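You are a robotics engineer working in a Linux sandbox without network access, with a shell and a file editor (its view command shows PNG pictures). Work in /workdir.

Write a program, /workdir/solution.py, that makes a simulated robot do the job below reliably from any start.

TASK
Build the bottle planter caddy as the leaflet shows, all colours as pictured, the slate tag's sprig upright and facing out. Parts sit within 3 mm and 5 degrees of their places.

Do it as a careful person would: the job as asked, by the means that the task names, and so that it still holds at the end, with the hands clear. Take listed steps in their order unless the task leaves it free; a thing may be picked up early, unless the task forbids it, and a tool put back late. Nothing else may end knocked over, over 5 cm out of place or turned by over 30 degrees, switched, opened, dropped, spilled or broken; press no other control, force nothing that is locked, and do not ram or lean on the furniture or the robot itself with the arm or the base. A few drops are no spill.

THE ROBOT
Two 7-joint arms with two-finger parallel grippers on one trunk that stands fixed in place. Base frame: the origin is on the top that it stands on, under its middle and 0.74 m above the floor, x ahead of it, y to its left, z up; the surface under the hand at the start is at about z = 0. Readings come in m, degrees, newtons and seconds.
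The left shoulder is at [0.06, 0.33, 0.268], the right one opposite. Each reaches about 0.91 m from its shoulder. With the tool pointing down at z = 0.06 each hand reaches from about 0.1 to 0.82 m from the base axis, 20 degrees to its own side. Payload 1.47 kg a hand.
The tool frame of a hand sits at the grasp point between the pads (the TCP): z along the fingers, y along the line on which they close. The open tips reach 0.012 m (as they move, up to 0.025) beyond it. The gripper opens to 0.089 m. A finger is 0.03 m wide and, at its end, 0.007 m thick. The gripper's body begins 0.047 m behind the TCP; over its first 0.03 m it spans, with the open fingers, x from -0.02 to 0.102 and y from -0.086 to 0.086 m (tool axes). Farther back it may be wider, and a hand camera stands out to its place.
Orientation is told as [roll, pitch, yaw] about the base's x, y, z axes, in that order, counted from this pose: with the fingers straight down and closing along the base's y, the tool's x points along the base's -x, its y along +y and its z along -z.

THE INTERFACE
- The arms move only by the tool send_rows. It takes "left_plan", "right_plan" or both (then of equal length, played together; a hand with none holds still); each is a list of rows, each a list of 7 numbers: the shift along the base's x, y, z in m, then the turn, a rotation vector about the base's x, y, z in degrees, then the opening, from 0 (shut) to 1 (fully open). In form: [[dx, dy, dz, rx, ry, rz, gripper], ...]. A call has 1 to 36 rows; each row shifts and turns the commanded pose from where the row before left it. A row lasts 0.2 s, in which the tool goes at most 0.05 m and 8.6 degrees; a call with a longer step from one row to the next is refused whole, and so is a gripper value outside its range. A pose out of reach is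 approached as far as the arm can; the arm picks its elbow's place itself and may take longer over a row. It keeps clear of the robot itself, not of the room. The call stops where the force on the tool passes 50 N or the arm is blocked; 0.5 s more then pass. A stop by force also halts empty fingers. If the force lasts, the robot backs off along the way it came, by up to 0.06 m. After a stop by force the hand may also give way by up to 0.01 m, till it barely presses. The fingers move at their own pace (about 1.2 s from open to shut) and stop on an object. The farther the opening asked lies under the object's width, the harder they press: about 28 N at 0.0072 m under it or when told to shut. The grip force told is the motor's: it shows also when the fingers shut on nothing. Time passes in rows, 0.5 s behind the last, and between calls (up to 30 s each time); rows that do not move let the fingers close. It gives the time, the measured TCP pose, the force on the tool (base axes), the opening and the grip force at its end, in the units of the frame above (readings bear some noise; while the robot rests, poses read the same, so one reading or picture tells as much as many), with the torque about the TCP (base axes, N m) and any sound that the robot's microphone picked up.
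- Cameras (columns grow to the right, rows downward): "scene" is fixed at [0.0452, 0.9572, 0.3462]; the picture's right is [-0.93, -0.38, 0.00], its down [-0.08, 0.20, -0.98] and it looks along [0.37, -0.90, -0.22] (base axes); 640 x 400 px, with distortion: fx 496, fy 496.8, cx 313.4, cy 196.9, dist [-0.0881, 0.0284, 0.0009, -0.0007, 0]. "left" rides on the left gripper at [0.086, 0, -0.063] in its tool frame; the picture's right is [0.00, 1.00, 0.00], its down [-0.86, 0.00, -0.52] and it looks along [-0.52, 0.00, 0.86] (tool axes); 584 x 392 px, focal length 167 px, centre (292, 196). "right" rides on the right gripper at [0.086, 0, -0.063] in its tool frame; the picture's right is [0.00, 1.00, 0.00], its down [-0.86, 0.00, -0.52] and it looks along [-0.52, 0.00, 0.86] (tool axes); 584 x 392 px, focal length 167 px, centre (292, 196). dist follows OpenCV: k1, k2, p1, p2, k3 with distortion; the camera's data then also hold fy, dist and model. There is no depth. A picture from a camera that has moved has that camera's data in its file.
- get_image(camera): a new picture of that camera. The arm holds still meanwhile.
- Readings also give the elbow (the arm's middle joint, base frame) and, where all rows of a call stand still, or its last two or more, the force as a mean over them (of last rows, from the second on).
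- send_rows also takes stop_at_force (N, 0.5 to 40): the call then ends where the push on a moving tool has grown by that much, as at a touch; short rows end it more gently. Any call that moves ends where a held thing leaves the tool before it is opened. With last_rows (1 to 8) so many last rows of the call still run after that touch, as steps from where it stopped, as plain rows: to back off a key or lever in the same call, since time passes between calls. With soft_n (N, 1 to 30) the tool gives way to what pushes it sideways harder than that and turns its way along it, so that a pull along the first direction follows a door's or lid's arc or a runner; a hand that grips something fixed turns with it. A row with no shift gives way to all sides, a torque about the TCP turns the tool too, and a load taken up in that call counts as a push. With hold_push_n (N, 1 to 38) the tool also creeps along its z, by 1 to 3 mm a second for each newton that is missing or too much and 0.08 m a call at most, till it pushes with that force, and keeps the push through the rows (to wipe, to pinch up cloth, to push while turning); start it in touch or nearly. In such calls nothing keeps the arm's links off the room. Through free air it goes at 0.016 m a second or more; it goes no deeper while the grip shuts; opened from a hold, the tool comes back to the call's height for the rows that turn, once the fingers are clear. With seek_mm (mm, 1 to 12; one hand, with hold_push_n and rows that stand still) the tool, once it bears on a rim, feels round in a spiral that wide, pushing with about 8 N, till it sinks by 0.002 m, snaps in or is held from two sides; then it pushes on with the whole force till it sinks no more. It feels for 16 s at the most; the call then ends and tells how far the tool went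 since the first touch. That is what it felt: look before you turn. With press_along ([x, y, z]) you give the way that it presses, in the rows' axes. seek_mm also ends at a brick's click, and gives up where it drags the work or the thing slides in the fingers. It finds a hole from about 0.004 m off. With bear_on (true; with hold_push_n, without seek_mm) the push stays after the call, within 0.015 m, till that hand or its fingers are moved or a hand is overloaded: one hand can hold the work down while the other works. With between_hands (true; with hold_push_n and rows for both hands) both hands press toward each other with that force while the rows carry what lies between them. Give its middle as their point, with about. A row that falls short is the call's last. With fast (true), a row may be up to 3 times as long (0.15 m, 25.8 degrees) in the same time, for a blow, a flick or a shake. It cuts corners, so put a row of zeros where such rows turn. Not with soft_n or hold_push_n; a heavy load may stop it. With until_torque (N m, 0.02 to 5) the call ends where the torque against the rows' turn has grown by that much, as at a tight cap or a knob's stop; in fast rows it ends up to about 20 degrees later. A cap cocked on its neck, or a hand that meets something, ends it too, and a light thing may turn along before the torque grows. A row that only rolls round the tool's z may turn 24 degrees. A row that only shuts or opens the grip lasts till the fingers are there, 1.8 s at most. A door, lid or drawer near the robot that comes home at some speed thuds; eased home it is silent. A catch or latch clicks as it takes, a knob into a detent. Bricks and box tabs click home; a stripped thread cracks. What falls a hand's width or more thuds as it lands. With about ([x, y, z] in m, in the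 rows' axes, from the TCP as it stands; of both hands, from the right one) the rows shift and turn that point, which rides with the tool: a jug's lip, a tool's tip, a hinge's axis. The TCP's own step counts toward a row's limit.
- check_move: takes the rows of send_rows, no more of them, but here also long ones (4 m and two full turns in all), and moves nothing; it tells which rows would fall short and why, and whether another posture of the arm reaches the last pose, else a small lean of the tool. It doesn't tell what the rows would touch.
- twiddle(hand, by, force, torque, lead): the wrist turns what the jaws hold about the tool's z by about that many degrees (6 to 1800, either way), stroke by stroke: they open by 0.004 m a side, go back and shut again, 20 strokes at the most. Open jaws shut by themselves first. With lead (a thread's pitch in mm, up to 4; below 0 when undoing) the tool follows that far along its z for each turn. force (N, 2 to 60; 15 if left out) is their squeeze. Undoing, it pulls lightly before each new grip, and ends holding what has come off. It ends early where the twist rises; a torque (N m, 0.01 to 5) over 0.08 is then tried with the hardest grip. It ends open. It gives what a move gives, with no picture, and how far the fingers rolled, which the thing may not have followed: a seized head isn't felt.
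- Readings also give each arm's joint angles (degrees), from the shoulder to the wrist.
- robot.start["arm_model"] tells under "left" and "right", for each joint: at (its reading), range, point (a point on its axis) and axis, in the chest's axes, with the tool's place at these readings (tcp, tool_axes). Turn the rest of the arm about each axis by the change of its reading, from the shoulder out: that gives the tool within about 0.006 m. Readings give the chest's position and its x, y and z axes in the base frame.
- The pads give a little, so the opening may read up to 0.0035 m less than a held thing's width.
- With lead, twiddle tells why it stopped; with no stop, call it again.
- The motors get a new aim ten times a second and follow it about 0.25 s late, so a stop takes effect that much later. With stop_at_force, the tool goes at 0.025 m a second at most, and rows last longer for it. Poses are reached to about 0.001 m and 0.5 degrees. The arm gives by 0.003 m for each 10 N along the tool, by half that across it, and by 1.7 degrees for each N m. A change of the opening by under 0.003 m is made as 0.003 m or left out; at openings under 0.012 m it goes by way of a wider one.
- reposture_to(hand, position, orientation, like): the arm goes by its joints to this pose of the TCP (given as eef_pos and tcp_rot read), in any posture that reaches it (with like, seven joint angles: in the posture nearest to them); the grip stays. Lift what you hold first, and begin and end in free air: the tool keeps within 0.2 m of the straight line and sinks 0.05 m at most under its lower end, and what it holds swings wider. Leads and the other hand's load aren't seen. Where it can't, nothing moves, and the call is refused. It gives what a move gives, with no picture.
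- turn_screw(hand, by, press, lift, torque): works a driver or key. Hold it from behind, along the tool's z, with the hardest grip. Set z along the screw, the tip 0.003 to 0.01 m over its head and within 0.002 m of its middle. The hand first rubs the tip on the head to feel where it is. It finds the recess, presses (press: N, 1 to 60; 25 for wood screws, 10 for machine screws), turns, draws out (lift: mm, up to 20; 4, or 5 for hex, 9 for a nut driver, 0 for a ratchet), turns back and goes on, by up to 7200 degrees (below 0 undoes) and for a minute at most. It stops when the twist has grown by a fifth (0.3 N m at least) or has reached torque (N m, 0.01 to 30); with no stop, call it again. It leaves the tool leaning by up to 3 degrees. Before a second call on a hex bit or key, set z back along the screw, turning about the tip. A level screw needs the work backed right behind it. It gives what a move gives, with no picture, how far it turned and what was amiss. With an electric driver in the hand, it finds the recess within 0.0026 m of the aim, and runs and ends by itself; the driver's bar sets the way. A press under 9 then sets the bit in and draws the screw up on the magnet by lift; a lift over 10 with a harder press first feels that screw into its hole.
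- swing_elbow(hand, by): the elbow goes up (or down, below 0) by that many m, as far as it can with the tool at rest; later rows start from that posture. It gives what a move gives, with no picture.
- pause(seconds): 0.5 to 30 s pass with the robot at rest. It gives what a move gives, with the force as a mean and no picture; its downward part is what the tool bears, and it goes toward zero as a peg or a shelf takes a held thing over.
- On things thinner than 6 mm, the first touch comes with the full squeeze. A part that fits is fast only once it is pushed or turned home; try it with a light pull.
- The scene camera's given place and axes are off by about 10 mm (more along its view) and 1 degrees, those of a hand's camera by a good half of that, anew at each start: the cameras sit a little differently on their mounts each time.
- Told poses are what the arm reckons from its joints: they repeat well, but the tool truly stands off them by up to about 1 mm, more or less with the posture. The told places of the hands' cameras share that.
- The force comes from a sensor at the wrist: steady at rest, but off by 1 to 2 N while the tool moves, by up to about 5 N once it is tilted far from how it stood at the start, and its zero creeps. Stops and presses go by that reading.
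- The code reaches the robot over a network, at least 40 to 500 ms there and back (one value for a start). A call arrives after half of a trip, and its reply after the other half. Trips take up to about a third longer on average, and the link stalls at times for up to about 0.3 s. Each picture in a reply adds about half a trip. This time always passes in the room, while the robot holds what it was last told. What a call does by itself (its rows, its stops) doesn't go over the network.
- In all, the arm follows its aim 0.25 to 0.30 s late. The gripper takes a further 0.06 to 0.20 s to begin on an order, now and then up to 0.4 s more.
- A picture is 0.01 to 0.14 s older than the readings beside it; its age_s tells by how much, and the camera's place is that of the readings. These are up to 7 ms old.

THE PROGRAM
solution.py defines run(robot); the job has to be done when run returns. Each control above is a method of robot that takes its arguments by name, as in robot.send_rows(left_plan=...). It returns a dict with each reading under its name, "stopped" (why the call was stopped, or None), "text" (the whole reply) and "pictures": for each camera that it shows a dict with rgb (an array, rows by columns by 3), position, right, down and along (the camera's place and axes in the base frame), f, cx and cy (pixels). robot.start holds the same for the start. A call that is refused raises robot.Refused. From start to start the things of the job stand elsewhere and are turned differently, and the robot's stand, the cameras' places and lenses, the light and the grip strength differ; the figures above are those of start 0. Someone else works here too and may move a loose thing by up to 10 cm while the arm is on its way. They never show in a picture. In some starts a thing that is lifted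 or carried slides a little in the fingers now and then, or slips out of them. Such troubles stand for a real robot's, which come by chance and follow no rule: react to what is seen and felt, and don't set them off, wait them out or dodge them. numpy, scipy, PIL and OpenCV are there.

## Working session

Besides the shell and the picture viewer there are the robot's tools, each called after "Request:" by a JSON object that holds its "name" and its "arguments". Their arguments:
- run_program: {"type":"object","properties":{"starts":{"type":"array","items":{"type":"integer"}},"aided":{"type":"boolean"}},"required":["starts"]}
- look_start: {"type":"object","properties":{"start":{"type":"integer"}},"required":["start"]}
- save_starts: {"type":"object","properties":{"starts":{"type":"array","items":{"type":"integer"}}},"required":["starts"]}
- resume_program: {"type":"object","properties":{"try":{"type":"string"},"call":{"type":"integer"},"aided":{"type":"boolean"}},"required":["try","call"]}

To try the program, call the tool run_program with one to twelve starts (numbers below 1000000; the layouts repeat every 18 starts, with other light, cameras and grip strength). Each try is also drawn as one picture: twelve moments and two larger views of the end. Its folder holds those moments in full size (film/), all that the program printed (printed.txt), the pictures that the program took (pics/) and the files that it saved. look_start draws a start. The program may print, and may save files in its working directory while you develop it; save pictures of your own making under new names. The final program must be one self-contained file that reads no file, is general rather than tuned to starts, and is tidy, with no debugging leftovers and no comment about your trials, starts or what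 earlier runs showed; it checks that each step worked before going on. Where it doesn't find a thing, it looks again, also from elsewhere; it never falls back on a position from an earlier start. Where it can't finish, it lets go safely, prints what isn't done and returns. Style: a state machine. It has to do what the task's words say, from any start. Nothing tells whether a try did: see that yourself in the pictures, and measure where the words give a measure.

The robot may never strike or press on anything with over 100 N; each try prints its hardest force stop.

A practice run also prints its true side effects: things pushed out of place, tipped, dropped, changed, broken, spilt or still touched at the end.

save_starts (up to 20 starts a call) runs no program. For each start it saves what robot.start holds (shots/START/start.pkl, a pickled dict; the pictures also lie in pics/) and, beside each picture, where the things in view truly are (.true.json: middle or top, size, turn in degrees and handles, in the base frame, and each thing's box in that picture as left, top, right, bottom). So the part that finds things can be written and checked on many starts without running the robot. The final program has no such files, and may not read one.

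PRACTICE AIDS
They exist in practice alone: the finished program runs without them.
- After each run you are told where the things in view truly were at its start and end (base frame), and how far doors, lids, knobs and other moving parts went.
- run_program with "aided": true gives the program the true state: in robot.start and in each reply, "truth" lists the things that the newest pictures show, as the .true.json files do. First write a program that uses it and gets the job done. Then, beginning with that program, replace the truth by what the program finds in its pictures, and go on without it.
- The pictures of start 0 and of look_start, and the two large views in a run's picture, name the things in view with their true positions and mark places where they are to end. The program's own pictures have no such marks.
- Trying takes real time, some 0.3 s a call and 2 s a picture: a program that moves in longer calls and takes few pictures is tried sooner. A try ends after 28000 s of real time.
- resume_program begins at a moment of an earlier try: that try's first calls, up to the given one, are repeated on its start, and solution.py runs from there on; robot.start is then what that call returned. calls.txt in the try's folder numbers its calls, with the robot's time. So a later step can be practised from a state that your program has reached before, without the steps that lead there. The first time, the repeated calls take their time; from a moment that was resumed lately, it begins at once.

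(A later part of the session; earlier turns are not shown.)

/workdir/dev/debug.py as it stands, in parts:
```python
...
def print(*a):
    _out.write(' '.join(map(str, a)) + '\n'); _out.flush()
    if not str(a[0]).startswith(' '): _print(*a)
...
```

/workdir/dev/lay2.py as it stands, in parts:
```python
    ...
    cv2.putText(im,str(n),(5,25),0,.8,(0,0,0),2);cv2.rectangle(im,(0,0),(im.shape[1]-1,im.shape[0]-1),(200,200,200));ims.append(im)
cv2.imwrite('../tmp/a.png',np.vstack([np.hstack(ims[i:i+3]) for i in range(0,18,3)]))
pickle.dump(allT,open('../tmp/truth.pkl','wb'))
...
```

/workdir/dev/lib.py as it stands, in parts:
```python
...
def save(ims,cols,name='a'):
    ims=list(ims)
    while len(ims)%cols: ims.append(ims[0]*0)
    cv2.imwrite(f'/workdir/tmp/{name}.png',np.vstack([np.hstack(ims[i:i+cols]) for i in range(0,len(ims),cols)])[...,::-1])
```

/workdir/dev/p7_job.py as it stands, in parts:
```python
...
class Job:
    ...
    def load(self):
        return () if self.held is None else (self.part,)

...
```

Request:
{"name": "run_program", "arguments": {"starts": [93,94,95,96,97,99]}}

```text
start 93: the program ran to its end; ended at 1106 s after 702 calls; force stops 0; side effects: none; picture: runs/042_start93/film.png
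truly, at the start (base frame, m): caddy base middle [0.275, 0.034, 0.017], turned -88.0 degrees; green bottle cup middle [0.234, 0.456, 0.035], turned -172.0 degrees; green bottle neck middle [0.483, 0.358, 0.04], turned 83.0 degrees; green succulent middle [0.394, -0.137, 0.031], turned 153.0 degrees; amber bottle cup middle [0.376, 0.503, 0.035], turned 172.0 degrees; amber bottle neck middle [0.148, 0.202, 0.04], turned 59.0 degrees; purple succulent middle [0.143, -0.053, 0.031], turned 61.0 degrees; blue bottle cup middle [0.359, 0.257, 0.035], turned 93.0 degrees; blue bottle neck middle [0.208, 0.291, 0.04], turned -135.0 degrees; yellow succulent middle [0.586, -0.213, 0.031], turned -42.0 degrees; end board middle [0.315, -0.25, 0.115], turned 0.0 degrees; end board middle [0.385, -0.25, 0.115], turned 0.0 degrees; handle bar middle [0.406, 0.062, 0.019], turned -83.0 degrees; engraved slate tag middle [0.245, -0.25, 0.037], turned -90.0 degrees; red lantern pane middle [0.392, -0.358, 0.071], turned -90.0 degrees; green lantern pane middle [0.342, -0.358, 0.071], turned -90.0 degrees
truly, at the end (base frame, m): caddy base middle [0.275, 0.034, 0.017], turned -88.0 degrees; green bottle cup middle [0.281, 0.104, 0.049], turned 110.0 degrees; green bottle neck middle [0.281, 0.104, 0.072], turned 35.0 degrees; green succulent middle [0.281, 0.104, 0.111], turned 166.0 degrees; amber bottle cup middle [0.282, 0.034, 0.049], turned 94.0 degrees; amber bottle neck middle [0.283, 0.034, 0.072], turned 60.0 degrees; purple succulent middle [0.282, 0.034, 0.111], turned 92.0 degrees; blue bottle cup middle [0.285, -0.036, 0.049], turned 55.0 degrees; blue bottle neck middle [0.285, -0.036, 0.072], turned 178.0 degrees; yellow succulent middle [0.286, -0.036,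 0.111], turned 0.0 degrees; end board middle [0.271, 0.156, 0.117], turned 92.0 degrees; end board middle [0.278, -0.088, 0.117], turned 92.0 degrees; handle bar middle [0.275, 0.035, 0.207], turned -88.0 degrees; engraved slate tag middle [0.235, 0.033, 0.039], turned -88.0 degrees
truly, parts that move: door lever turns from 0 (shut) to 40 (open) degrees: -0 at the start, -0 to -0 on the way, -0 at the end
The caddy is built.

start 94: the program ran to its end; ended at 1106 s after 746 calls; force stops 0; side effects: none; picture: runs/042_start94/film.png
truly, at the start (base frame, m): caddy base middle [0.187, 0.519, 0.017], turned 146.0 degrees; green bottle cup middle [0.381, 0.718, 0.035], turned -71.0 degrees; green bottle neck middle [0.504, 0.845, 0.04], turned -58.0 degrees; green succulent middle [0.532, 0.153, 0.031], turned -23.0 degrees; amber bottle cup middle [0.415, 0.904, 0.035], turned 40.0 degrees; amber bottle neck middle [0.224, 0.805, 0.04], turned -170.0 degrees; purple succulent middle [0.248, 0.33, 0.031], turned -53.0 degrees; blue bottle cup middle [0.135, 0.705, 0.035], turned -75.0 degrees; blue bottle neck middle [0.33, 0.91, 0.04], turned 103.0 degrees; yellow succulent middle [0.2, 0.19, 0.031], turned 104.0 degrees; end board middle [0.36, 0.219, 0.115], turned 3.0 degrees; end board middle [0.43, 0.223, 0.115], turned 3.0 degrees; handle bar middle [0.418, 0.436, 0.019], turned -78.0 degrees; engraved slate tag middle [0.29, 0.216, 0.037], turned -87.0 degrees; red lantern pane middle [0.442, 0.092, 0.071], turned -90.0 degrees; green lantern pane middle [0.392, 0.092, 0.071], turned -90.0 degrees
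truly, at the end (base frame, m): caddy base middle [0.187, 0.519, 0.017], turned 146.0 degrees; green bottle cup middle [0.24, 0.473, 0.049], turned -83.0 degrees; green bottle neck middle [0.24, 0.474, 0.072], turned -72.0 degrees; green succulent middle [0.24, 0.474, 0.111], turned 33.0 degrees; amber bottle cup middle [0.182, 0.513, 0.049], turned -24.0 degrees; amber bottle neck middle [0.182, 0.513, 0.072], turned -174.0 degrees; purple succulent middle [0.182, 0.513, 0.111], turned -47.0 degrees; blue bottle cup middle [0.124, 0.551, 0.049], turned -155.0 degrees; blue bottle neck middle [0.123, 0.551, 0.071], turned 110.0 degrees; yellow succulent middle [0.123, 0.551, 0.111], turned 171.0 degrees; end board middle [0.288, 0.451, 0.117], turned -33.0 degrees; end board middle [0.085, 0.586, 0.117], turned 146.0 degrees; handle bar middle [0.187, 0.519, 0.207], turned -34.0 degrees; engraved slate tag middle [0.208, 0.552, 0.039], turned 147.0 degrees
blue cup: it has left the fingers
The caddy is built.

start 95: the program ran to its end; ended at 919 s after 672 calls; force stops 0; side effects: none; picture: runs/042_start95/film.png
truly, at the start (base frame, m): caddy base middle [0.317, 0.118, 0.017], turned -94.0 degrees; green bottle cup middle [0.179, 0.28, 0.035], turned 157.0 degrees; green bottle neck middle [0.41, 0.492, 0.04], turned -62.0 degrees; green succulent middle [0.197, 0.037, 0.031], turned 97.0 degrees; amber bottle cup middle [0.198, 0.186, 0.035], turned 105.0 degrees; amber bottle neck middle [0.233, 0.446, 0.04], turned 115.0 degrees; purple succulent middle [0.24, -0.096, 0.031], turned -154.0 degrees; blue bottle cup middle [0.317, 0.528, 0.035], turned 0.0 degrees; blue bottle neck middle [0.527, 0.406, 0.04], turned -90.0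 degrees; yellow succulent middle [0.435, -0.086, 0.031], turned 136.0 degrees; end board middle [0.365, -0.2, 0.115], turned 0.0 degrees; end board middle [0.435, -0.2, 0.115], turned 0.0 degrees; handle bar middle [0.457, 0.156, 0.019], turned -104.0 degrees; engraved slate tag middle [0.295, -0.2, 0.037], turned -90.0 degrees; blue lantern pane middle [0.342, -0.308, 0.071], turned -90.0 degrees; green lantern pane middle [0.392, -0.308, 0.071], turned -90.0 degrees
truly, at the end (base frame, m): caddy base middle [0.317, 0.118, 0.017], turned -94.0 degrees; green bottle cup middle [0.331, 0.187, 0.049], turned 153.0 degrees; green bottle neck middle [0.331, 0.187, 0.071], turned -117.0 degrees; green succulent middle [0.331, 0.187, 0.111], turned 133.0 degrees; amber bottle cup middle [0.325, 0.117, 0.049], turned 81.0 degrees; amber bottle neck middle [0.325, 0.116, 0.071], turned 39.0 degrees; purple succulent middle [0.324, 0.116, 0.111], turned -129.0 degrees; blue bottle cup middle [0.32, 0.047, 0.049], turned -89.0 degrees; blue bottle neck middle [0.32, 0.047, 0.071], turned -154.0 degrees; yellow succulent middle [0.319, 0.047, 0.111], turned 131.0 degrees; end board middle [0.326, 0.24, 0.117], turned 86.0 degrees; end board middle [0.307, -0.004, 0.117], turned 85.0 degrees; handle bar middle [0.317, 0.118, 0.207], turned -94.0 degrees; engraved slate tag middle [0.278, 0.12, 0.039], turned -94.0 degrees; grooved post middle [0.393, -0.72, 0.075], turned -90.0 degrees
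truly, parts that move: door lever turns from 0 (shut) to 40 (open) degrees: -0 at the start, -0 to -0 on the way, -0 at the end
The caddy is built.

start 96: the program ran to its end; ended at 1101 s after 694 calls; force stops 0; side effects: none; picture: runs/042_start96/film.png
truly, at the start (base frame, m): caddy base middle [0.221, 0.543, 0.017], turned -12.0 degrees; green bottle cup middle [0.315, 0.702, 0.035], turned 94.0 degrees; green bottle neck middle [0.358, 0.91, 0.04], turned -139.0 degrees; amber bottle cup middle [0.465, 0.729, 0.035], turned -97.0 degrees; amber bottle neck middle [0.154, 0.836, 0.04], turned 179.0 degrees; purple succulent middle [0.243, 0.379, 0.031], turned -136.0 degrees; blue bottle cup middle [0.116, 0.681, 0.035], turned 29.0 degrees; blue bottle neck middle [0.454, 0.9, 0.04], turned -131.0 degrees; yellow succulent middle [0.342, 0.328, 0.031], turned -70.0 degrees; end board middle [0.365, 0.2, 0.115], turned 0.0 degrees; end board middle [0.435, 0.2, 0.115], turned 0.0 degrees; handle bar middle [0.428, 0.515, 0.019], turned -81.0 degrees; engraved slate tag middle [0.295, 0.2, 0.037], turned -90.0 degrees; green lantern pane middle [0.392, 0.092, 0.071], turned -90.0 degrees; blue lantern pane middle [0.342, 0.092, 0.071], turned -90.0 degrees; red lantern pane middle [0.442, 0.092, 0.071], turned -90.0 degrees
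truly, at the end (base frame, m): caddy base middle [0.229, 0.585, 0.017], turned 2.0 degrees; green bottle cup middle [0.158, 0.59, 0.049], turned 107.0 degrees; green bottle neck middle [0.159, 0.59, 0.071], turned -136.0 degrees; green succulent middle [0.159, 0.59, 0.111], turned 61.0 degrees; amber bottle cup middle [0.229, 0.593, 0.049], turned -53.0 degrees; amber bottle neck middle [0.23, 0.593, 0.071], turned 151.0 degrees; purple succulent middle [0.229, 0.593, 0.111], turned -114.0 degrees; blue bottle cup middle [0.299, 0.597, 0.049], turned -49.0 degrees; blue bottle neck middle [0.299, 0.597, 0.071], turned -139.0 degrees; yellow succulent middle [0.299, 0.597, 0.111], turned -17.0 degrees; end board middle [0.35, 0.591, 0.117], turned 2.0 degrees; end board middle [0.107, 0.58, 0.117], turned -178.0 degrees; handle bar middle [0.229, 0.586, 0.207], turned 2.0 degrees; engraved slate tag middle [0.231, 0.546, 0.039], turned 3.0 degrees
The caddy is built.

start 97: the program ran to its end; ended at 1178 s after 755 calls; force stops 0; side effects: none; picture: runs/042_start97/film.png
truly, at the start (base frame, m): caddy base middle [0.31, 0.21, 0.017], turned -90.0 degrees; green bottle cup middle [0.172, 0.197, 0.035], turned 32.0 degrees; green bottle neck middle [0.25, 0.632, 0.04], turned 147.0 degrees; green succulent middle [0.442, 0.001, 0.031], turned -60.0 degrees; amber bottle cup middle [0.366, 0.405, 0.035], turned -75.0 degrees; amber bottle neck middle [0.527, 0.509, 0.04], turned -159.0 degrees; purple succulent middle [0.537, -0.119, 0.031], turned -153.0 degrees; blue bottle cup middle [0.265, 0.443, 0.035], turned -160.0 degrees; blue bottle neck middle [0.181, 0.384, 0.04], turned -4.0 degrees; yellow succulent middle [0.343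, 0.005, 0.031], turned 41.0 degrees; end board middle [0.365, -0.1, 0.115], turned 0.0 degrees; end board middle [0.435, -0.1, 0.115], turned 0.0 degrees; handle bar middle [0.445, 0.2, 0.019], turned -87.0 degrees; engraved slate tag middle [0.295, -0.1, 0.037], turned -90.0 degrees; green lantern pane middle [0.392, -0.208, 0.071], turned -90.0 degrees; blue lantern pane middle [0.342, -0.208, 0.071], turned -90.0 degrees
truly, at the end (base frame, m): caddy base middle [0.31, 0.21, 0.017], turned -90.0 degrees; green bottle cup middle [0.318, 0.28, 0.049], turned 73.0 degrees; green bottle neck middle [0.318, 0.28, 0.071], turned 75.0 degrees; green succulent middle [0.318, 0.28, 0.111], turned -32.0 degrees; amber bottle cup middle [0.318, 0.21, 0.049], turned -95.0 degrees; amber bottle neck middle [0.318, 0.209, 0.071], turned 149.0 degrees; purple succulent middle [0.318, 0.209, 0.111], turned -143.0 degrees; blue bottle cup middle [0.318, 0.14, 0.049], turned 129.0 degrees; blue bottle neck middle [0.319, 0.139, 0.071], turned -73.0 degrees; yellow succulent middle [0.318, 0.139, 0.111], turned 51.0 degrees; end board middle [0.31, 0.332, 0.117], turned 90.0 degrees; end board middle [0.31, 0.088, 0.117], turned -90.0 degrees; handle bar middle [0.31, 0.209, 0.207], turned -90.0 degrees; engraved slate tag middle [0.271, 0.209, 0.039], turned -90.0 degrees
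The caddy is built.

start 99: the program ran to its end; ended at 1207 s after 694 calls; force stops 0; side effects: none; picture: runs/042_start99/film.png
truly, at the start (base frame, m): caddy base middle [0.31, 0.11, 0.017], turned -90.0 degrees; green bottle cup middle [0.408, 0.327, 0.035], turned -87.0 degrees; green bottle neck middle [0.288, 0.489, 0.04], turned -178.0 degrees; green succulent middle [0.414, -0.074, 0.031], turned -141.0 degrees; amber bottle cup middle [0.428, 0.525, 0.035], turned 48.0 degrees; amber bottle neck middle [0.198, 0.372, 0.04], turned 165.0 degrees; purple succulent middle [0.204, 0.019, 0.031], turned -89.0 degrees; blue bottle cup middle [0.175, 0.134, 0.035], turned 97.0 degrees; blue bottle neck middle [0.193, 0.239, 0.04], turned -174.0 degrees; yellow succulent middle [0.155, -0.095, 0.031], turned 134.0 degrees; end board middle [0.365, -0.2, 0.115], turned 0.0 degrees; end board middle [0.435, -0.2, 0.115], turned 0.0 degrees; handle bar middle [0.424, 0.132, 0.019], turned 82.0 degrees; engraved slate tag middle [0.295, -0.2, 0.037], turned -90.0 degrees; green lantern pane middle [0.392, -0.308, 0.071], turned -90.0 degrees; blue lantern pane middle [0.342, -0.308, 0.071], turned -90.0 degrees
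truly, at the end (base frame, m): caddy base middle [0.31, 0.11, 0.017], turned -90.0 degrees; green bottle cup middle [0.318, 0.18, 0.049], turned -117.0 degrees; green bottle neck middle [0.318, 0.18, 0.072], turned 122.0 degrees; green succulent middle [0.318, 0.18, 0.111], turned -121.0 degrees; amber bottle cup middle [0.318, 0.11, 0.049], turned -22.0 degrees; amber bottle neck middle [0.318, 0.11, 0.072], turned 105.0 degrees; purple succulent middle [0.319, 0.11, 0.111], turned -49.0 degrees; blue bottle cup middle [0.318, 0.041, 0.049], turned 107.0 degrees; blue bottle neck middle [0.318, 0.041, 0.072], turned 166.0 degrees; yellow succulent middle [0.318, 0.04, 0.111], turned 164.0 degrees; end board middle [0.31, 0.232, 0.117], turned 90.0 degrees; end board middle [0.31, -0.012, 0.117], turned 90.0 degrees; handle bar middle [0.31, 0.11, 0.207], turned 90.0 degrees; engraved slate tag middle [0.271, 0.11, 0.039], turned -90.0 degrees; grooved post middle [0.393, -0.72, 0.075], turned -90.0 degrees
truly, parts that move: door lever turns from 0 (shut) to 40 (open) degrees: -0 at the start, -0 to -0 on the way, -0 at the end
The caddy is built.
```

```bash
cd /workdir; ls runs/042_start93 runs/042_start93/film; ls runs/042_start93/pics | tail -4; python3 - <<'E'
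from PIL import Image
ims=[Image.open(f'runs/042_start{n}/film.png').convert('RGB') for n in (93,94,95,96,97,99)]
W=Image.new('RGB',(1920,800))
for i,im in enumerate(ims): W.paste(im.crop((0,600,640,1000)),(640*(i%3),400*(i//3)))
W.save('tmp/a.png')
E
```

```text
runs/042_start93:
calls.txt
film
film.png
pics
printed.txt
solution.py

runs/042_start93/film:
00_0s.png
01_36s.png
02_71s.png
03_110s.png
04_184s.png
05_289s.png
06_357s.png
07_498s.png
08_685s.png
09_848s.png
10_995s.png
11_1106s.png
752_right.json
752_right.png
755_right.json
755_right.png
```

View /workdir/tmp/a.png

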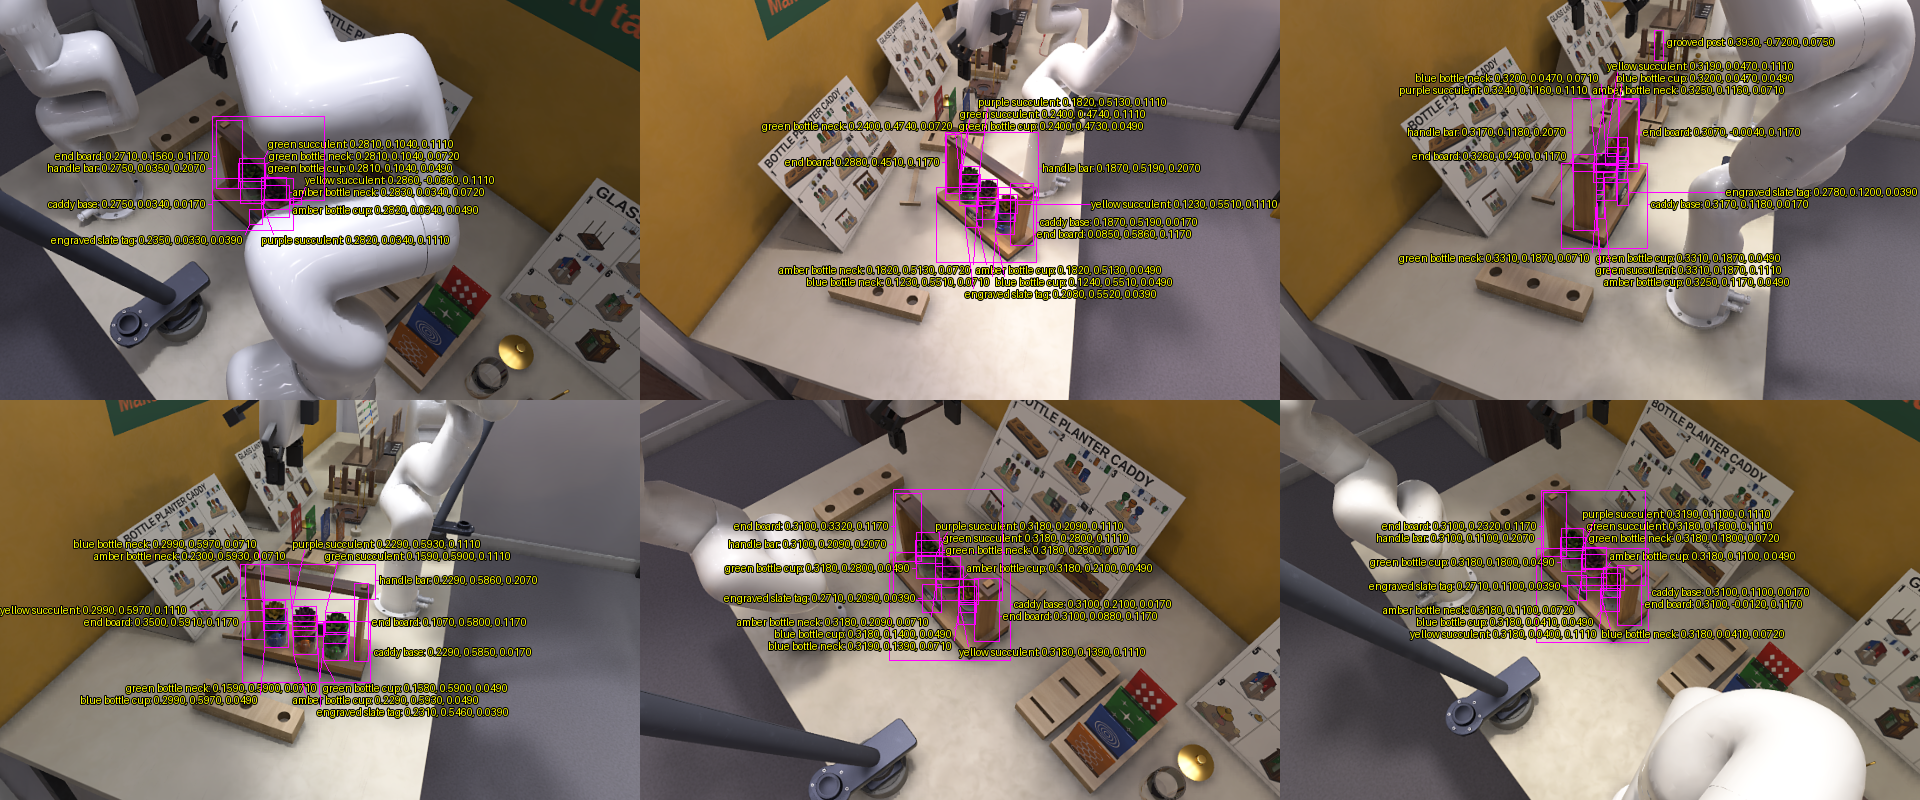

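```bash
cd /workdir/dev; cat > meas.py <<'E'
"""ends: start -> base(x,y,yaw), then [cup,neck,plant]x3, boards, handle(+yaw), tag(+yaw) in mm as reported"""
import numpy as np
def meas(n,v):
    bx,by,yaw=v[:3];c,s=np.cos(np.radians(yaw)),np.sin(np.radians(yaw))
    P=np.array(v[3:42],float).reshape(13,3);d=P[:,:2]-(bx,by);L=np.c_[d@(c,s),d@(-s,c),P[:,2]]
    want=[(x,8,z) for x in(-70,0,70) for z in(49,71.5,111)]+[(np.sign(L[9,0])*122,0,116.5),(-np.sign(L[9,0])*122,0,116.5),(0,0,206.5),(0,-39,39)]
    e=np.linalg.norm(L-want,axis=1);print(n,'max mm %.1f'%e.max(),np.round(e,1).tolist(),'tag yaw off',(v[42]-yaw+180)%360-180)
    return L
E
cat > m42.py <<'E'
from meas import *
D={93:[275,34,-88, 281,104,49,281,104,72,281,104,111, 282,34,49,283,34,72,282,34,111, 285,-36,49,285,-36,72,286,-36,111, 271,156,117,278,-88,117,275,35,207,235,33,39,-88],
94:[187,519,146, 240,473,49,240,474,72,240,474,111,182,513,49,182,513,72,182,513,111,124,551,49,123,551,71,123,551,111,288,451,117,85,586,117,187,519,207,208,552,39,147],
95:[317,118,-94,331,187,49,331,187,71,331,187,111,325,117,49,325,116,71,324,116,111,320,47,49,320,47,71,319,47,111,326,240,117,307,-4,117,317,118,207,278,120,39,-94],
96:[229,585,2,158,590,49,159,590,71,159,590,111,229,593,49,230,593,71,229,593,111,299,597,49,299,597,71,299,597,111,350,591,117,107,580,117,229,586,207,231,546,39,3],
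97:[310,210,-90,318,280,49,318,280,71,318,280,111,318,210,49,318,209,71,318,209,111,318,140,49,319,139,71,318,139,111,310,332,117,310,88,117,310,209,207,271,209,39,-90],
99:[310,110,-90,318,180,49,318,180,72,318,180,111,318,110,49,318,110,72,319,110,111,318,41,49,318,41,72,318,40,111,310,232,117,310,-12,117,310,110,207,271,110,39,-90]}
for n,v in D.items(): meas(n,v)
E
python3 m42.py; cat ../runs/042_start93/pics/755_right.json | head -c 600; cat > tagview.py <<'E'
"""crop of the seated tag from the program's own late pictures: tagview.py RUN:x:y:yaw ..."""
import sys,json,glob,numpy as np,cv2
out=[]
for a in sys.argv[1:]:
    run,x,y,yaw=a.split(':');p=np.array([float(x)/1e3,float(y)/1e3,0.049]);nrm=np.array([np.sin(np.radians(float(yaw))),-np.cos(np.radians(float(yaw))),0])
    fs=sorted(glob.glob(f'../runs/{run}/pics/*.json'),key=lambda f:int(f.split('/')[-1].split('_')[0]))[-45:];C=[]
    for f in fs:
        j=json.load(open(f))
        if 'scene' in f: continue
        d=p-j['position'];q=np.array([d@j[k] for k in('right','down','along')]);u=q[:2]/q[2]*j['f']+(j['cx'],j['cy'])
        if q[2]>0 and 30<u[0]<554 and 25<u[1]<250: C.append((-(d@nrm)/np.linalg.norm(d)**2.5,f,j))
    row=[]
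    for sc,f,j in sorted(C,key=lambda c:-c[0])[:3]:
        im=cv2.imread(f.replace('.json','.png'));R=np.array([j[k] for k in('right','down','along')]);K=np.array([[j['f'],0,j['cx']],[0,j['f'],j['cy']],[0,0,1]])
        ex=np.cross([0,0,1],nrm)*0.0005;ez=np.array([0,0,-0.0005]);H=K@R@np.array([ex,ez,p-100*ex-100*ez-j['position']]).T
        w=cv2.warpPerspective(im,H,(200,200),flags=cv2.WARP_INVERSE_MAP|cv2.INTER_CUBIC);row.append(np.uint8(255*(w/255)**0.65))
    row+= [np.zeros((200,200,3),np.uint8)]*(3-len(row));col=np.vstack(row);cv2.putText(col,run[4:],(3,14),0,.5,(0,255,255),1);out.append(col)
cv2.imwrite('../tmp/a.png',np.hstack(out))
E
python3 tagview.py 042_start93:235:33:-88 042_start94:208:552:147 042_start95:278:120:-94 042_start96:231:546:3 042_start97:271:209:-90 042_start99:271:110:-90
```

```text
93 max mm 1.4 [0.5, 0.7, 0.5, 1.0, 0.6, 1.0, 0.5, 0.7, 0.6, 0.6, 1.4, 1.1, 1.1] tag yaw off 0
94 max mm 1.7 [0.6, 1.1, 1.0, 0.8, 1.0, 0.8, 0.7, 1.7, 1.6, 0.6, 1.6, 0.5, 1.0] tag yaw off 1
95 max mm 1.7 [1.2, 1.3, 1.2, 0.4, 1.5, 1.7, 0.6, 0.8, 1.3, 0.8, 1.6, 0.5, 0.7] tag yaw off 0
96 max mm 2.0 [0.9, 0.8, 0.6, 0.3, 1.4, 0.3, 1.6, 1.7, 1.6, 2.0, 0.9, 1.1, 0.6] tag yaw off 1
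97 max mm 1.5 [0.0, 0.5, 0.0, 0.0, 1.1, 1.0, 0.0, 1.5, 1.0, 0.5, 0.5, 1.1, 1.0] tag yaw off 0
99 max mm 1.1 [0.0, 0.5, 0.0, 0.0, 0.5, 1.0, 1.0, 1.1, 0.0, 0.5, 0.5, 0.5, 0.0] tag yaw off 0
{"position": [0.2718, 0.1558, 0.3315], "right": [0.9996, 0.0273, 0.0064], "down": [0.0203, -0.8625, 0.5056], "along": [0.0194, -0.5053, -0.8628], "f": 166.8, "cx": 292.0, "cy": 196.0, "age_s": 0.034}
```

View /workdir/tmp/a.png

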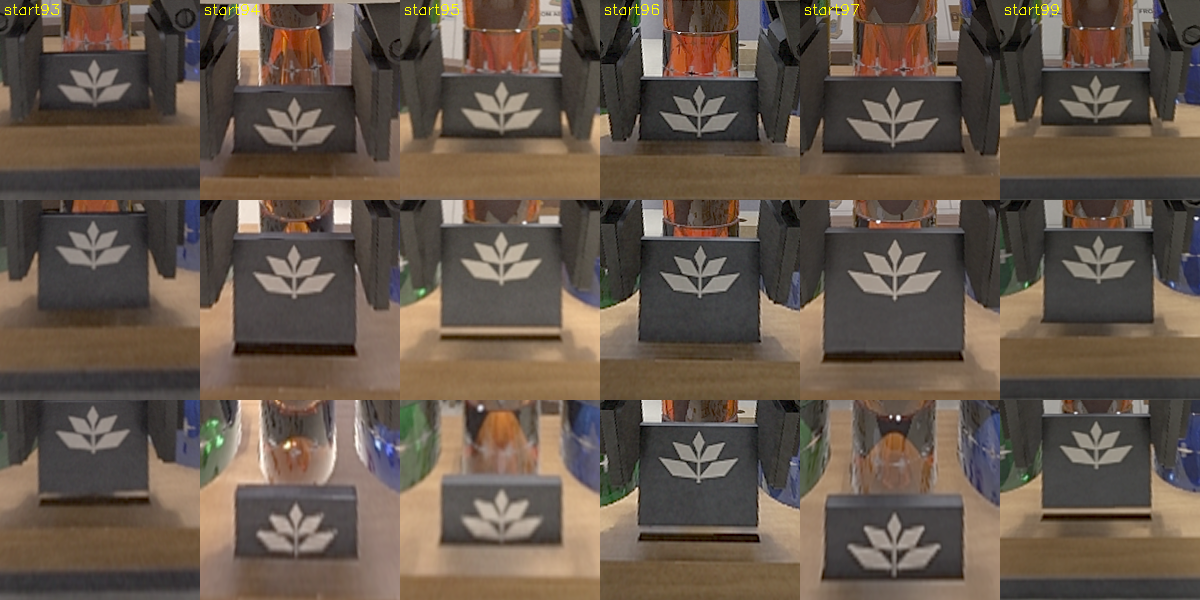

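```bash
cd /workdir; cmp solution.py tmp/final_v3.py && echo same
```

```text
same
```

Request:
{"name": "run_program", "arguments": {"starts": [100,101,102,103,104,105]}}

```text
start 100: the program ran to its end; ended at 2253 s after 1296 calls; force stops 0; side effects: none; picture: runs/043_start100/film.png
truly, at the start (base frame, m): caddy base middle [0.236, 0.088, 0.017], turned 7.0 degrees; green bottle cup middle [0.07, 0.21, 0.035], turned -171.0 degrees; green bottle neck middle [0.483, 0.405, 0.04], turned 93.0 degrees; green succulent middle [0.428, -0.177, 0.031], turned 100.0 degrees; amber bottle cup middle [0.372, 0.445, 0.035], turned -178.0 degrees; amber bottle neck middle [0.426, 0.241, 0.04], turned 152.0 degrees; purple succulent middle [0.213, -0.207, 0.031], turned -64.0 degrees; blue bottle cup middle [0.273, 0.223, 0.035], turned -52.0 degrees; blue bottle neck middle [0.28, 0.409, 0.04], turned -97.0 degrees; yellow succulent middle [0.29, -0.11, 0.031], turned -70.0 degrees; end board middle [0.369, -0.285, 0.115], turned 7.0 degrees; end board middle [0.438, -0.276, 0.115], turned 7.0 degrees; handle bar middle [0.463, 0.015, 0.019], turned -91.0 degrees; engraved slate tag middle [0.299, -0.294, 0.037], turned -83.0 degrees; planter leaflet middle [0.619, 0.026, 0.133], turned -93.0 degrees; green lantern pane middle [0.392, -0.408, 0.071], turned -90.0 degrees
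truly, at the end (base frame, m): caddy base middle [0.236, 0.088, 0.017], turned 7.0 degrees; green bottle cup middle [0.166, 0.086, 0.049], turned -154.0 degrees; green bottle neck middle [0.166, 0.086, 0.071], turned 26.0 degrees; green succulent middle [0.164, 0.086, 0.111], turned 102.0 degrees; amber bottle cup middle [0.235, 0.095, 0.049], turned 150.0 degrees; amber bottle neck middle [0.236, 0.095, 0.071], turned 106.0 degrees; purple succulent middle [0.235, 0.098, 0.111], turned -70.0 degrees; blue bottle cup middle [0.304, 0.104, 0.049], turned -64.0 degrees; blue bottle neck middle [0.307, 0.106, 0.072], turned -132.0 degrees; yellow succulent middle [0.301, 0.101, 0.111], turned -60.0 degrees; end board middle [0.433, 0.129, 0.027], turned -173.0 degrees; end board middle [0.115, 0.072, 0.117], turned 7.0 degrees; handle bar middle [0.217, 0.027, 0.073], turned -76.0 degrees; engraved slate tag middle [0.241, 0.05, 0.039], turned 7.0 degrees
truly, parts that move: door lever turns from 0 (shut) to 40 (open) degrees: -0 at the start, -0 to -0 on the way, -0 at the end
blue neck: it is not where it was
handle: it does not go in
handle: it does not go in
handle: the base has moved
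handle: the base is not to be found
handle: the base is not to be found
handle: the base is not to be found
Not done: base, handle.

start 101: the program ran to its end; ended at 1070 s after 786 calls; force stops 0; side effects: none; picture: runs/043_start101/film.png
truly, at the start (base frame, m): caddy base middle [0.31, 0.11, 0.017], turned -90.0 degrees; green bottle cup middle [0.347, 0.316, 0.035], turned -141.0 degrees; green bottle neck middle [0.192, 0.361, 0.04], turned 35.0 degrees; green succulent middle [0.445, -0.052, 0.031], turned -112.0 degrees; amber bottle cup middle [0.442, 0.257, 0.035], turned -58.0 degrees; amber bottle neck middle [0.469, 0.51, 0.04], turned 140.0 degrees; purple succulent middle [0.303, -0.09, 0.031], turned 159.0 degrees; blue bottle cup middle [0.343, 0.521, 0.035], turned -26.0 degrees; blue bottle neck middle [0.222, 0.498, 0.04], turned 102.0 degrees; yellow succulent middle [0.592, -0.16, 0.031], turned -175.0 degrees; end board middle [0.365, -0.2, 0.115], turned 0.0 degrees; end board middle [0.435, -0.2, 0.115], turned 0.0 degrees; handle bar middle [0.18, 0.127, 0.007], turned 104.0 degrees; engraved slate tag middle [0.295, -0.2, 0.037], turned -90.0 degrees; red lantern pane middle [0.442, -0.308, 0.071], turned -90.0 degrees; green lantern pane middle [0.392, -0.308, 0.071], turned -90.0 degrees
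truly, at the end (base frame, m): caddy base middle [0.31, 0.11, 0.017], turned -90.0 degrees; green bottle cup middle [0.318, 0.18, 0.049], turned -172.0 degrees; green bottle neck middle [0.318, 0.18, 0.071], turned -15.0 degrees; green succulent middle [0.319, 0.18, 0.111], turned -101.0 degrees; amber bottle cup middle [0.318, 0.11, 0.049], turned -87.0 degrees; amber bottle neck middle [0.318, 0.109, 0.072], turned 60.0 degrees; purple succulent middle [0.319, 0.109, 0.111], turned 179.0 degrees; blue bottle cup middle [0.319, 0.041, 0.049], turned -103.0 degrees; blue bottle neck middle [0.319, 0.04, 0.072], turned 2.0 degrees; yellow succulent middle [0.319, 0.041, 0.111], turned -145.0 degrees; end board middle [0.31, 0.232, 0.117], turned 90.0 degrees; end board middle [0.31, -0.012, 0.117], turned 90.0 degrees; handle bar middle [0.31, 0.11, 0.207], turned 90.0 degrees; engraved slate tag middle [0.271, 0.11, 0.039], turned -90.0 degrees; grooved post middle [0.393, -0.72, 0.075], turned -90.0 degrees
truly, parts that move: door lever turns from 0 (shut) to 40 (open) degrees: -0 at the start, -0 to -0 on the way, -0 at the end
handle: it has left the fingers
The caddy is built.

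start 102: the program ran to its end; ended at 1317 s after 920 calls; force stops 0; side effects: none; picture: runs/043_start102/film.png
truly, at the start (base frame, m): caddy base middle [0.311, 0.029, 0.017], turned -85.0 degrees; green bottle cup middle [0.633, 0.294, 0.035], turned -64.0 degrees; green bottle neck middle [0.194, 0.123, 0.04], turned -23.0 degrees; green succulent middle [0.62, -0.311, 0.031], turned -92.0 degrees; amber bottle cup middle [0.536, 0.288, 0.035], turned 150.0 degrees; amber bottle neck middle [0.432, 0.399, 0.04], turned -112.0 degrees; purple succulent middle [0.138, -0.143, 0.031], turned 145.0 degrees; blue bottle cup middle [0.107, 0.162, 0.035], turned -4.0 degrees; blue bottle neck middle [0.201, 0.353, 0.04], turned -77.0 degrees; yellow succulent middle [0.348, -0.166, 0.031], turned 88.0 degrees; end board middle [0.365, -0.3, 0.115], turned 0.0 degrees; end board middle [0.435, -0.3, 0.115], turned 0.0 degrees; handle bar middle [0.415, 0.04, 0.018], turned -94.0 degrees; engraved slate tag middle [0.295, -0.3, 0.037], turned -90.0 degrees; red lantern pane middle [0.442, -0.408, 0.071], turned -90.0 degrees; green lantern pane middle [0.392, -0.408, 0.071], turned -90.0 degrees
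truly, at the end (base frame, m): caddy base middle [0.273, 0.046, 0.017], turned -99.0 degrees; green bottle cup middle [0.291, 0.114, 0.049], turned -100.0 degrees; green bottle neck middle [0.291, 0.113, 0.071], turned -9.0 degrees; green succulent middle [0.291, 0.113, 0.111], turned -31.0 degrees; amber bottle cup middle [0.28, 0.045, 0.049], turned 161.0 degrees; amber bottle neck middle [0.28, 0.045, 0.071], turned -179.0 degrees; purple succulent middle [0.281, 0.044, 0.111], turned -126.0 degrees; blue bottle cup middle [0.27, -0.025, 0.049], turned -22.0 degrees; blue bottle neck middle [0.27, -0.025, 0.072], turned -145.0 degrees; yellow succulent middle [0.27, -0.024, 0.111], turned 111.0 degrees; end board middle [0.254, -0.075, 0.117], turned 81.0 degrees; end board middle [0.291, 0.167, 0.117], turned 82.0 degrees; handle bar middle [0.272, 0.046, 0.207], turned -99.0 degrees; engraved slate tag middle [0.234, 0.052, 0.039], turned -98.0 degrees
truly, parts that move: door lever turns from 0 (shut) to 40 (open) degrees: -0 at the start, -0 to -0 on the way, -0 at the end
purple succulent: it is not where it was
purple succulent: it leans
The caddy is built.

start 103: the program ran to its end; ended at 1201 s after 928 calls; force stops 0; side effects: none; picture: runs/043_start103/film.png
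truly, at the start (base frame, m): caddy base middle [0.297, 0.207, 0.017], turned -93.0 degrees; green bottle cup middle [0.567, 0.582, 0.035], turned -33.0 degrees; green bottle neck middle [0.452, 0.44, 0.04], turned 63.0 degrees; green succulent middle [0.185, -0.165, 0.031], turned 42.0 degrees; amber bottle cup middle [0.347, 0.596, 0.035], turned -84.0 degrees; amber bottle neck middle [0.364, 0.425, 0.04], turned -139.0 degrees; purple succulent middle [0.181, 0.166, 0.031], turned -165.0 degrees; blue bottle cup middle [0.115, 0.431, 0.035], turned -4.0 degrees; blue bottle neck middle [0.228, 0.524, 0.04], turned 170.0 degrees; yellow succulent middle [0.144, 0.09, 0.031], turned -92.0 degrees; end board middle [0.381, -0.083, 0.115], turned 4.0 degrees; end board middle [0.451, -0.078, 0.115], turned 4.0 degrees; handle bar middle [0.442, 0.131, 0.018], turned -68.0 degrees; engraved slate tag middle [0.311, -0.088, 0.037], turned -86.0 degrees; bottle neck rack middle [0.365, 0.52, 0.017], turned -90.0 degrees; planter leaflet middle [0.631, 0.17, 0.133], turned -90.0 degrees
truly, at the end (base frame, m): caddy base middle [0.297, 0.207, 0.017], turned -93.0 degrees; green bottle cup middle [0.309, 0.276, 0.049], turned -68.0 degrees; green bottle neck middle [0.309, 0.276, 0.072], turned 29.0 degrees; green succulent middle [0.309, 0.276, 0.111], turned 110.0 degrees; amber bottle cup middle [0.305, 0.206, 0.049], turned -158.0 degrees; amber bottle neck middle [0.305, 0.206, 0.071], turned 178.0 degrees; purple succulent middle [0.305, 0.207, 0.111], turned -28.0 degrees; blue bottle cup middle [0.302, 0.136, 0.049], turned -147.0 degrees; blue bottle neck middle [0.302, 0.136, 0.071], turned 77.0 degrees; end board middle [0.303, 0.329, 0.117], turned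 87.0 degrees; end board middle [0.291, 0.085, 0.117], turned -93.0 degrees; handle bar middle [0.297, 0.207, 0.207], turned -93.0 degrees; engraved slate tag middle [0.258, 0.208, 0.039], turned -93.0 degrees
truly, parts that move: door lever turns from 0 (shut) to 40 (open) degrees: -0 at the start, -0 to -0 on the way, -0 at the end
green cup: it is not where it was
purple succulent: it leans
The caddy is built.

start 104: the program ran to its end; ended at 1355 s after 770 calls; force stops 0; side effects: none; picture: runs/043_start104/film.png
truly, at the start (base frame, m): caddy base middle [0.311, 0.017, 0.017], turned -90.0 degrees; green bottle cup middle [0.203, 0.001, 0.035], turned 110.0 degrees; green bottle neck middle [0.38, 0.234, 0.04], turned -158.0 degrees; green succulent middle [0.579, -0.248, 0.031], turned 124.0 degrees; amber bottle neck middle [0.445, 0.354, 0.021], turned -112.0 degrees; purple succulent middle [0.214, -0.238, 0.031], turned 24.0 degrees; blue bottle neck middle [0.281, 0.37, 0.052], turned -101.0 degrees; yellow succulent middle [0.477, -0.154, 0.031], turned -97.0 degrees; end board middle [0.365, -0.3, 0.115], turned 0.0 degrees; end board middle [0.435, -0.3, 0.115], turned 0.0 degrees; handle bar middle [0.413, 0.011, 0.019], turned -90.0 degrees; engraved slate tag middle [0.295, -0.3, 0.037], turned -90.0 degrees; red lantern pane middle [0.442, -0.408, 0.071], turned -90.0 degrees; green lantern pane middle [0.392, -0.408, 0.071], turned -90.0 degrees; blue lantern pane middle [0.342, -0.408, 0.071], turned -90.0 degrees; end board rack middle [0.365, -0.3, 0.015], turned -90.0 degrees
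truly, at the end (base frame, m): caddy base middle [0.288, 0.053, 0.017], turned -77.0 degrees; green bottle cup middle [0.281, 0.123, 0.049], turned 132.0 degrees; green bottle neck middle [0.281, 0.123, 0.071], turned 175.0 degrees; green succulent middle [0.28, 0.124, 0.111], turned 178.0 degrees; amber bottle cup middle [0.296, 0.054, 0.049], turned -36.0 degrees; amber bottle neck middle [0.296, 0.054, 0.072], turned -19.0 degrees; purple succulent middle [0.296, 0.054, 0.111], turned 68.0 degrees; blue bottle cup middle [0.312, -0.013, 0.049], turned 169.0 degrees; blue bottle neck middle [0.312, -0.013, 0.071], turned -169.0 degrees; yellow succulent middle [0.311, -0.013, 0.111], turned -64.0 degrees; end board middle [0.316, -0.066, 0.117], turned 103.0 degrees; end board middle [0.261, 0.172, 0.117], turned 103.0 degrees; handle bar middle [0.288, 0.053, 0.207], turned -77.0 degrees; engraved slate tag middle [0.25, 0.045, 0.039], turned -77.0 degrees
truly, parts that move: door lever turns from 0 (shut) to 40 (open) degrees: -0 at the start, -0 to -0 on the way, -0 at the end
blue cup: it has left the fingers
The caddy is built.

start 105: the program ran to its end; ended at 1467 s after 938 calls; force stops 0; side effects: none; picture: runs/043_start105/film.png
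truly, at the start (base frame, m): caddy base middle [0.305, 0.107, 0.017], turned -84.0 degrees; green bottle cup middle [0.421, 0.323, 0.035], turned -55.0 degrees; green bottle neck middle [0.448, 0.489, 0.04], turned -34.0 degrees; green succulent middle [0.438, -0.094, 0.031], turned -153.0 degrees; amber bottle cup middle [0.347, 0.502, 0.035], turned -89.0 degrees; amber bottle neck middle [0.196, 0.416, 0.04], turned 17.0 degrees; purple succulent middle [0.161, 0.208, 0.031], turned 39.0 degrees; blue bottle cup middle [0.316, 0.31, 0.035], turned -71.0 degrees; blue bottle neck middle [0.178, 0.316, 0.04], turned 18.0 degrees; yellow succulent middle [0.528, -0.16, 0.031], turned -53.0 degrees; end board middle [0.258, -0.19, 0.115], turned -1.0 degrees; end board middle [0.328, -0.191, 0.115], turned -1.0 degrees; handle bar middle [0.432, 0.118, 0.019], turned 85.0 degrees; engraved slate tag middle [0.188, -0.188, 0.037], turned -91.0 degrees; handle rest middle [0.442, 0.13, 0.006], turned -92.0 degrees; green lantern pane middle [0.392, -0.308, 0.071], turned -90.0 degrees
truly, at the end (base frame, m): caddy base middle [0.305, 0.106, 0.017], turned -84.0 degrees; green bottle cup middle [0.306, 0.176, 0.049], turned -93.0 degrees; green bottle neck middle [0.306, 0.176, 0.071], turned -89.0 degrees; green succulent middle [0.307, 0.176, 0.111], turned -131.0 degrees; amber bottle cup middle [0.314, 0.107, 0.049], turned -166.0 degrees; amber bottle neck middle [0.314, 0.108, 0.072], turned -68.0 degrees; purple succulent middle [0.314, 0.108, 0.111], turned 14.0 degrees; blue bottle cup middle [0.321, 0.038, 0.049], turned -114.0 degrees; blue bottle neck middle [0.321, 0.038, 0.071], turned -23.0 degrees; yellow succulent middle [0.321, 0.038, 0.111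], turned -58.0 degrees; end board middle [0.293, 0.228, 0.117], turned 96.0 degrees; end board middle [0.318, -0.015, 0.117], turned -84.0 degrees; handle bar middle [0.306, 0.106, 0.207], turned 96.0 degrees; engraved slate tag middle [0.267, 0.102, 0.039], turned -84.0 degrees; grooved post middle [0.393, -0.72, 0.075], turned -90.0 degrees
truly, parts that move: door lever turns from 0 (shut) to 40 (open) degrees: -0 at the start, -0 to -0 on the way, -0 at the end
left end board: it has left the fingers
purple succulent: it leans
The caddy is built.
```

```bash
cd /workdir; wc -l runs/043_start100/calls.txt; head -3 runs/043_start100/calls.txt | cut -c1-300; ls runs/043_start100/pics | wc -l; grep -n -i "stop\|thud\|left the" runs/043_start100/calls.txt | tail -20 | cut -c1-250
```

```text
1296 runs/043_start100/calls.txt
1 1.3 s send_rows
2 2.6 s send_rows
3 3.0 s check_move
494
```

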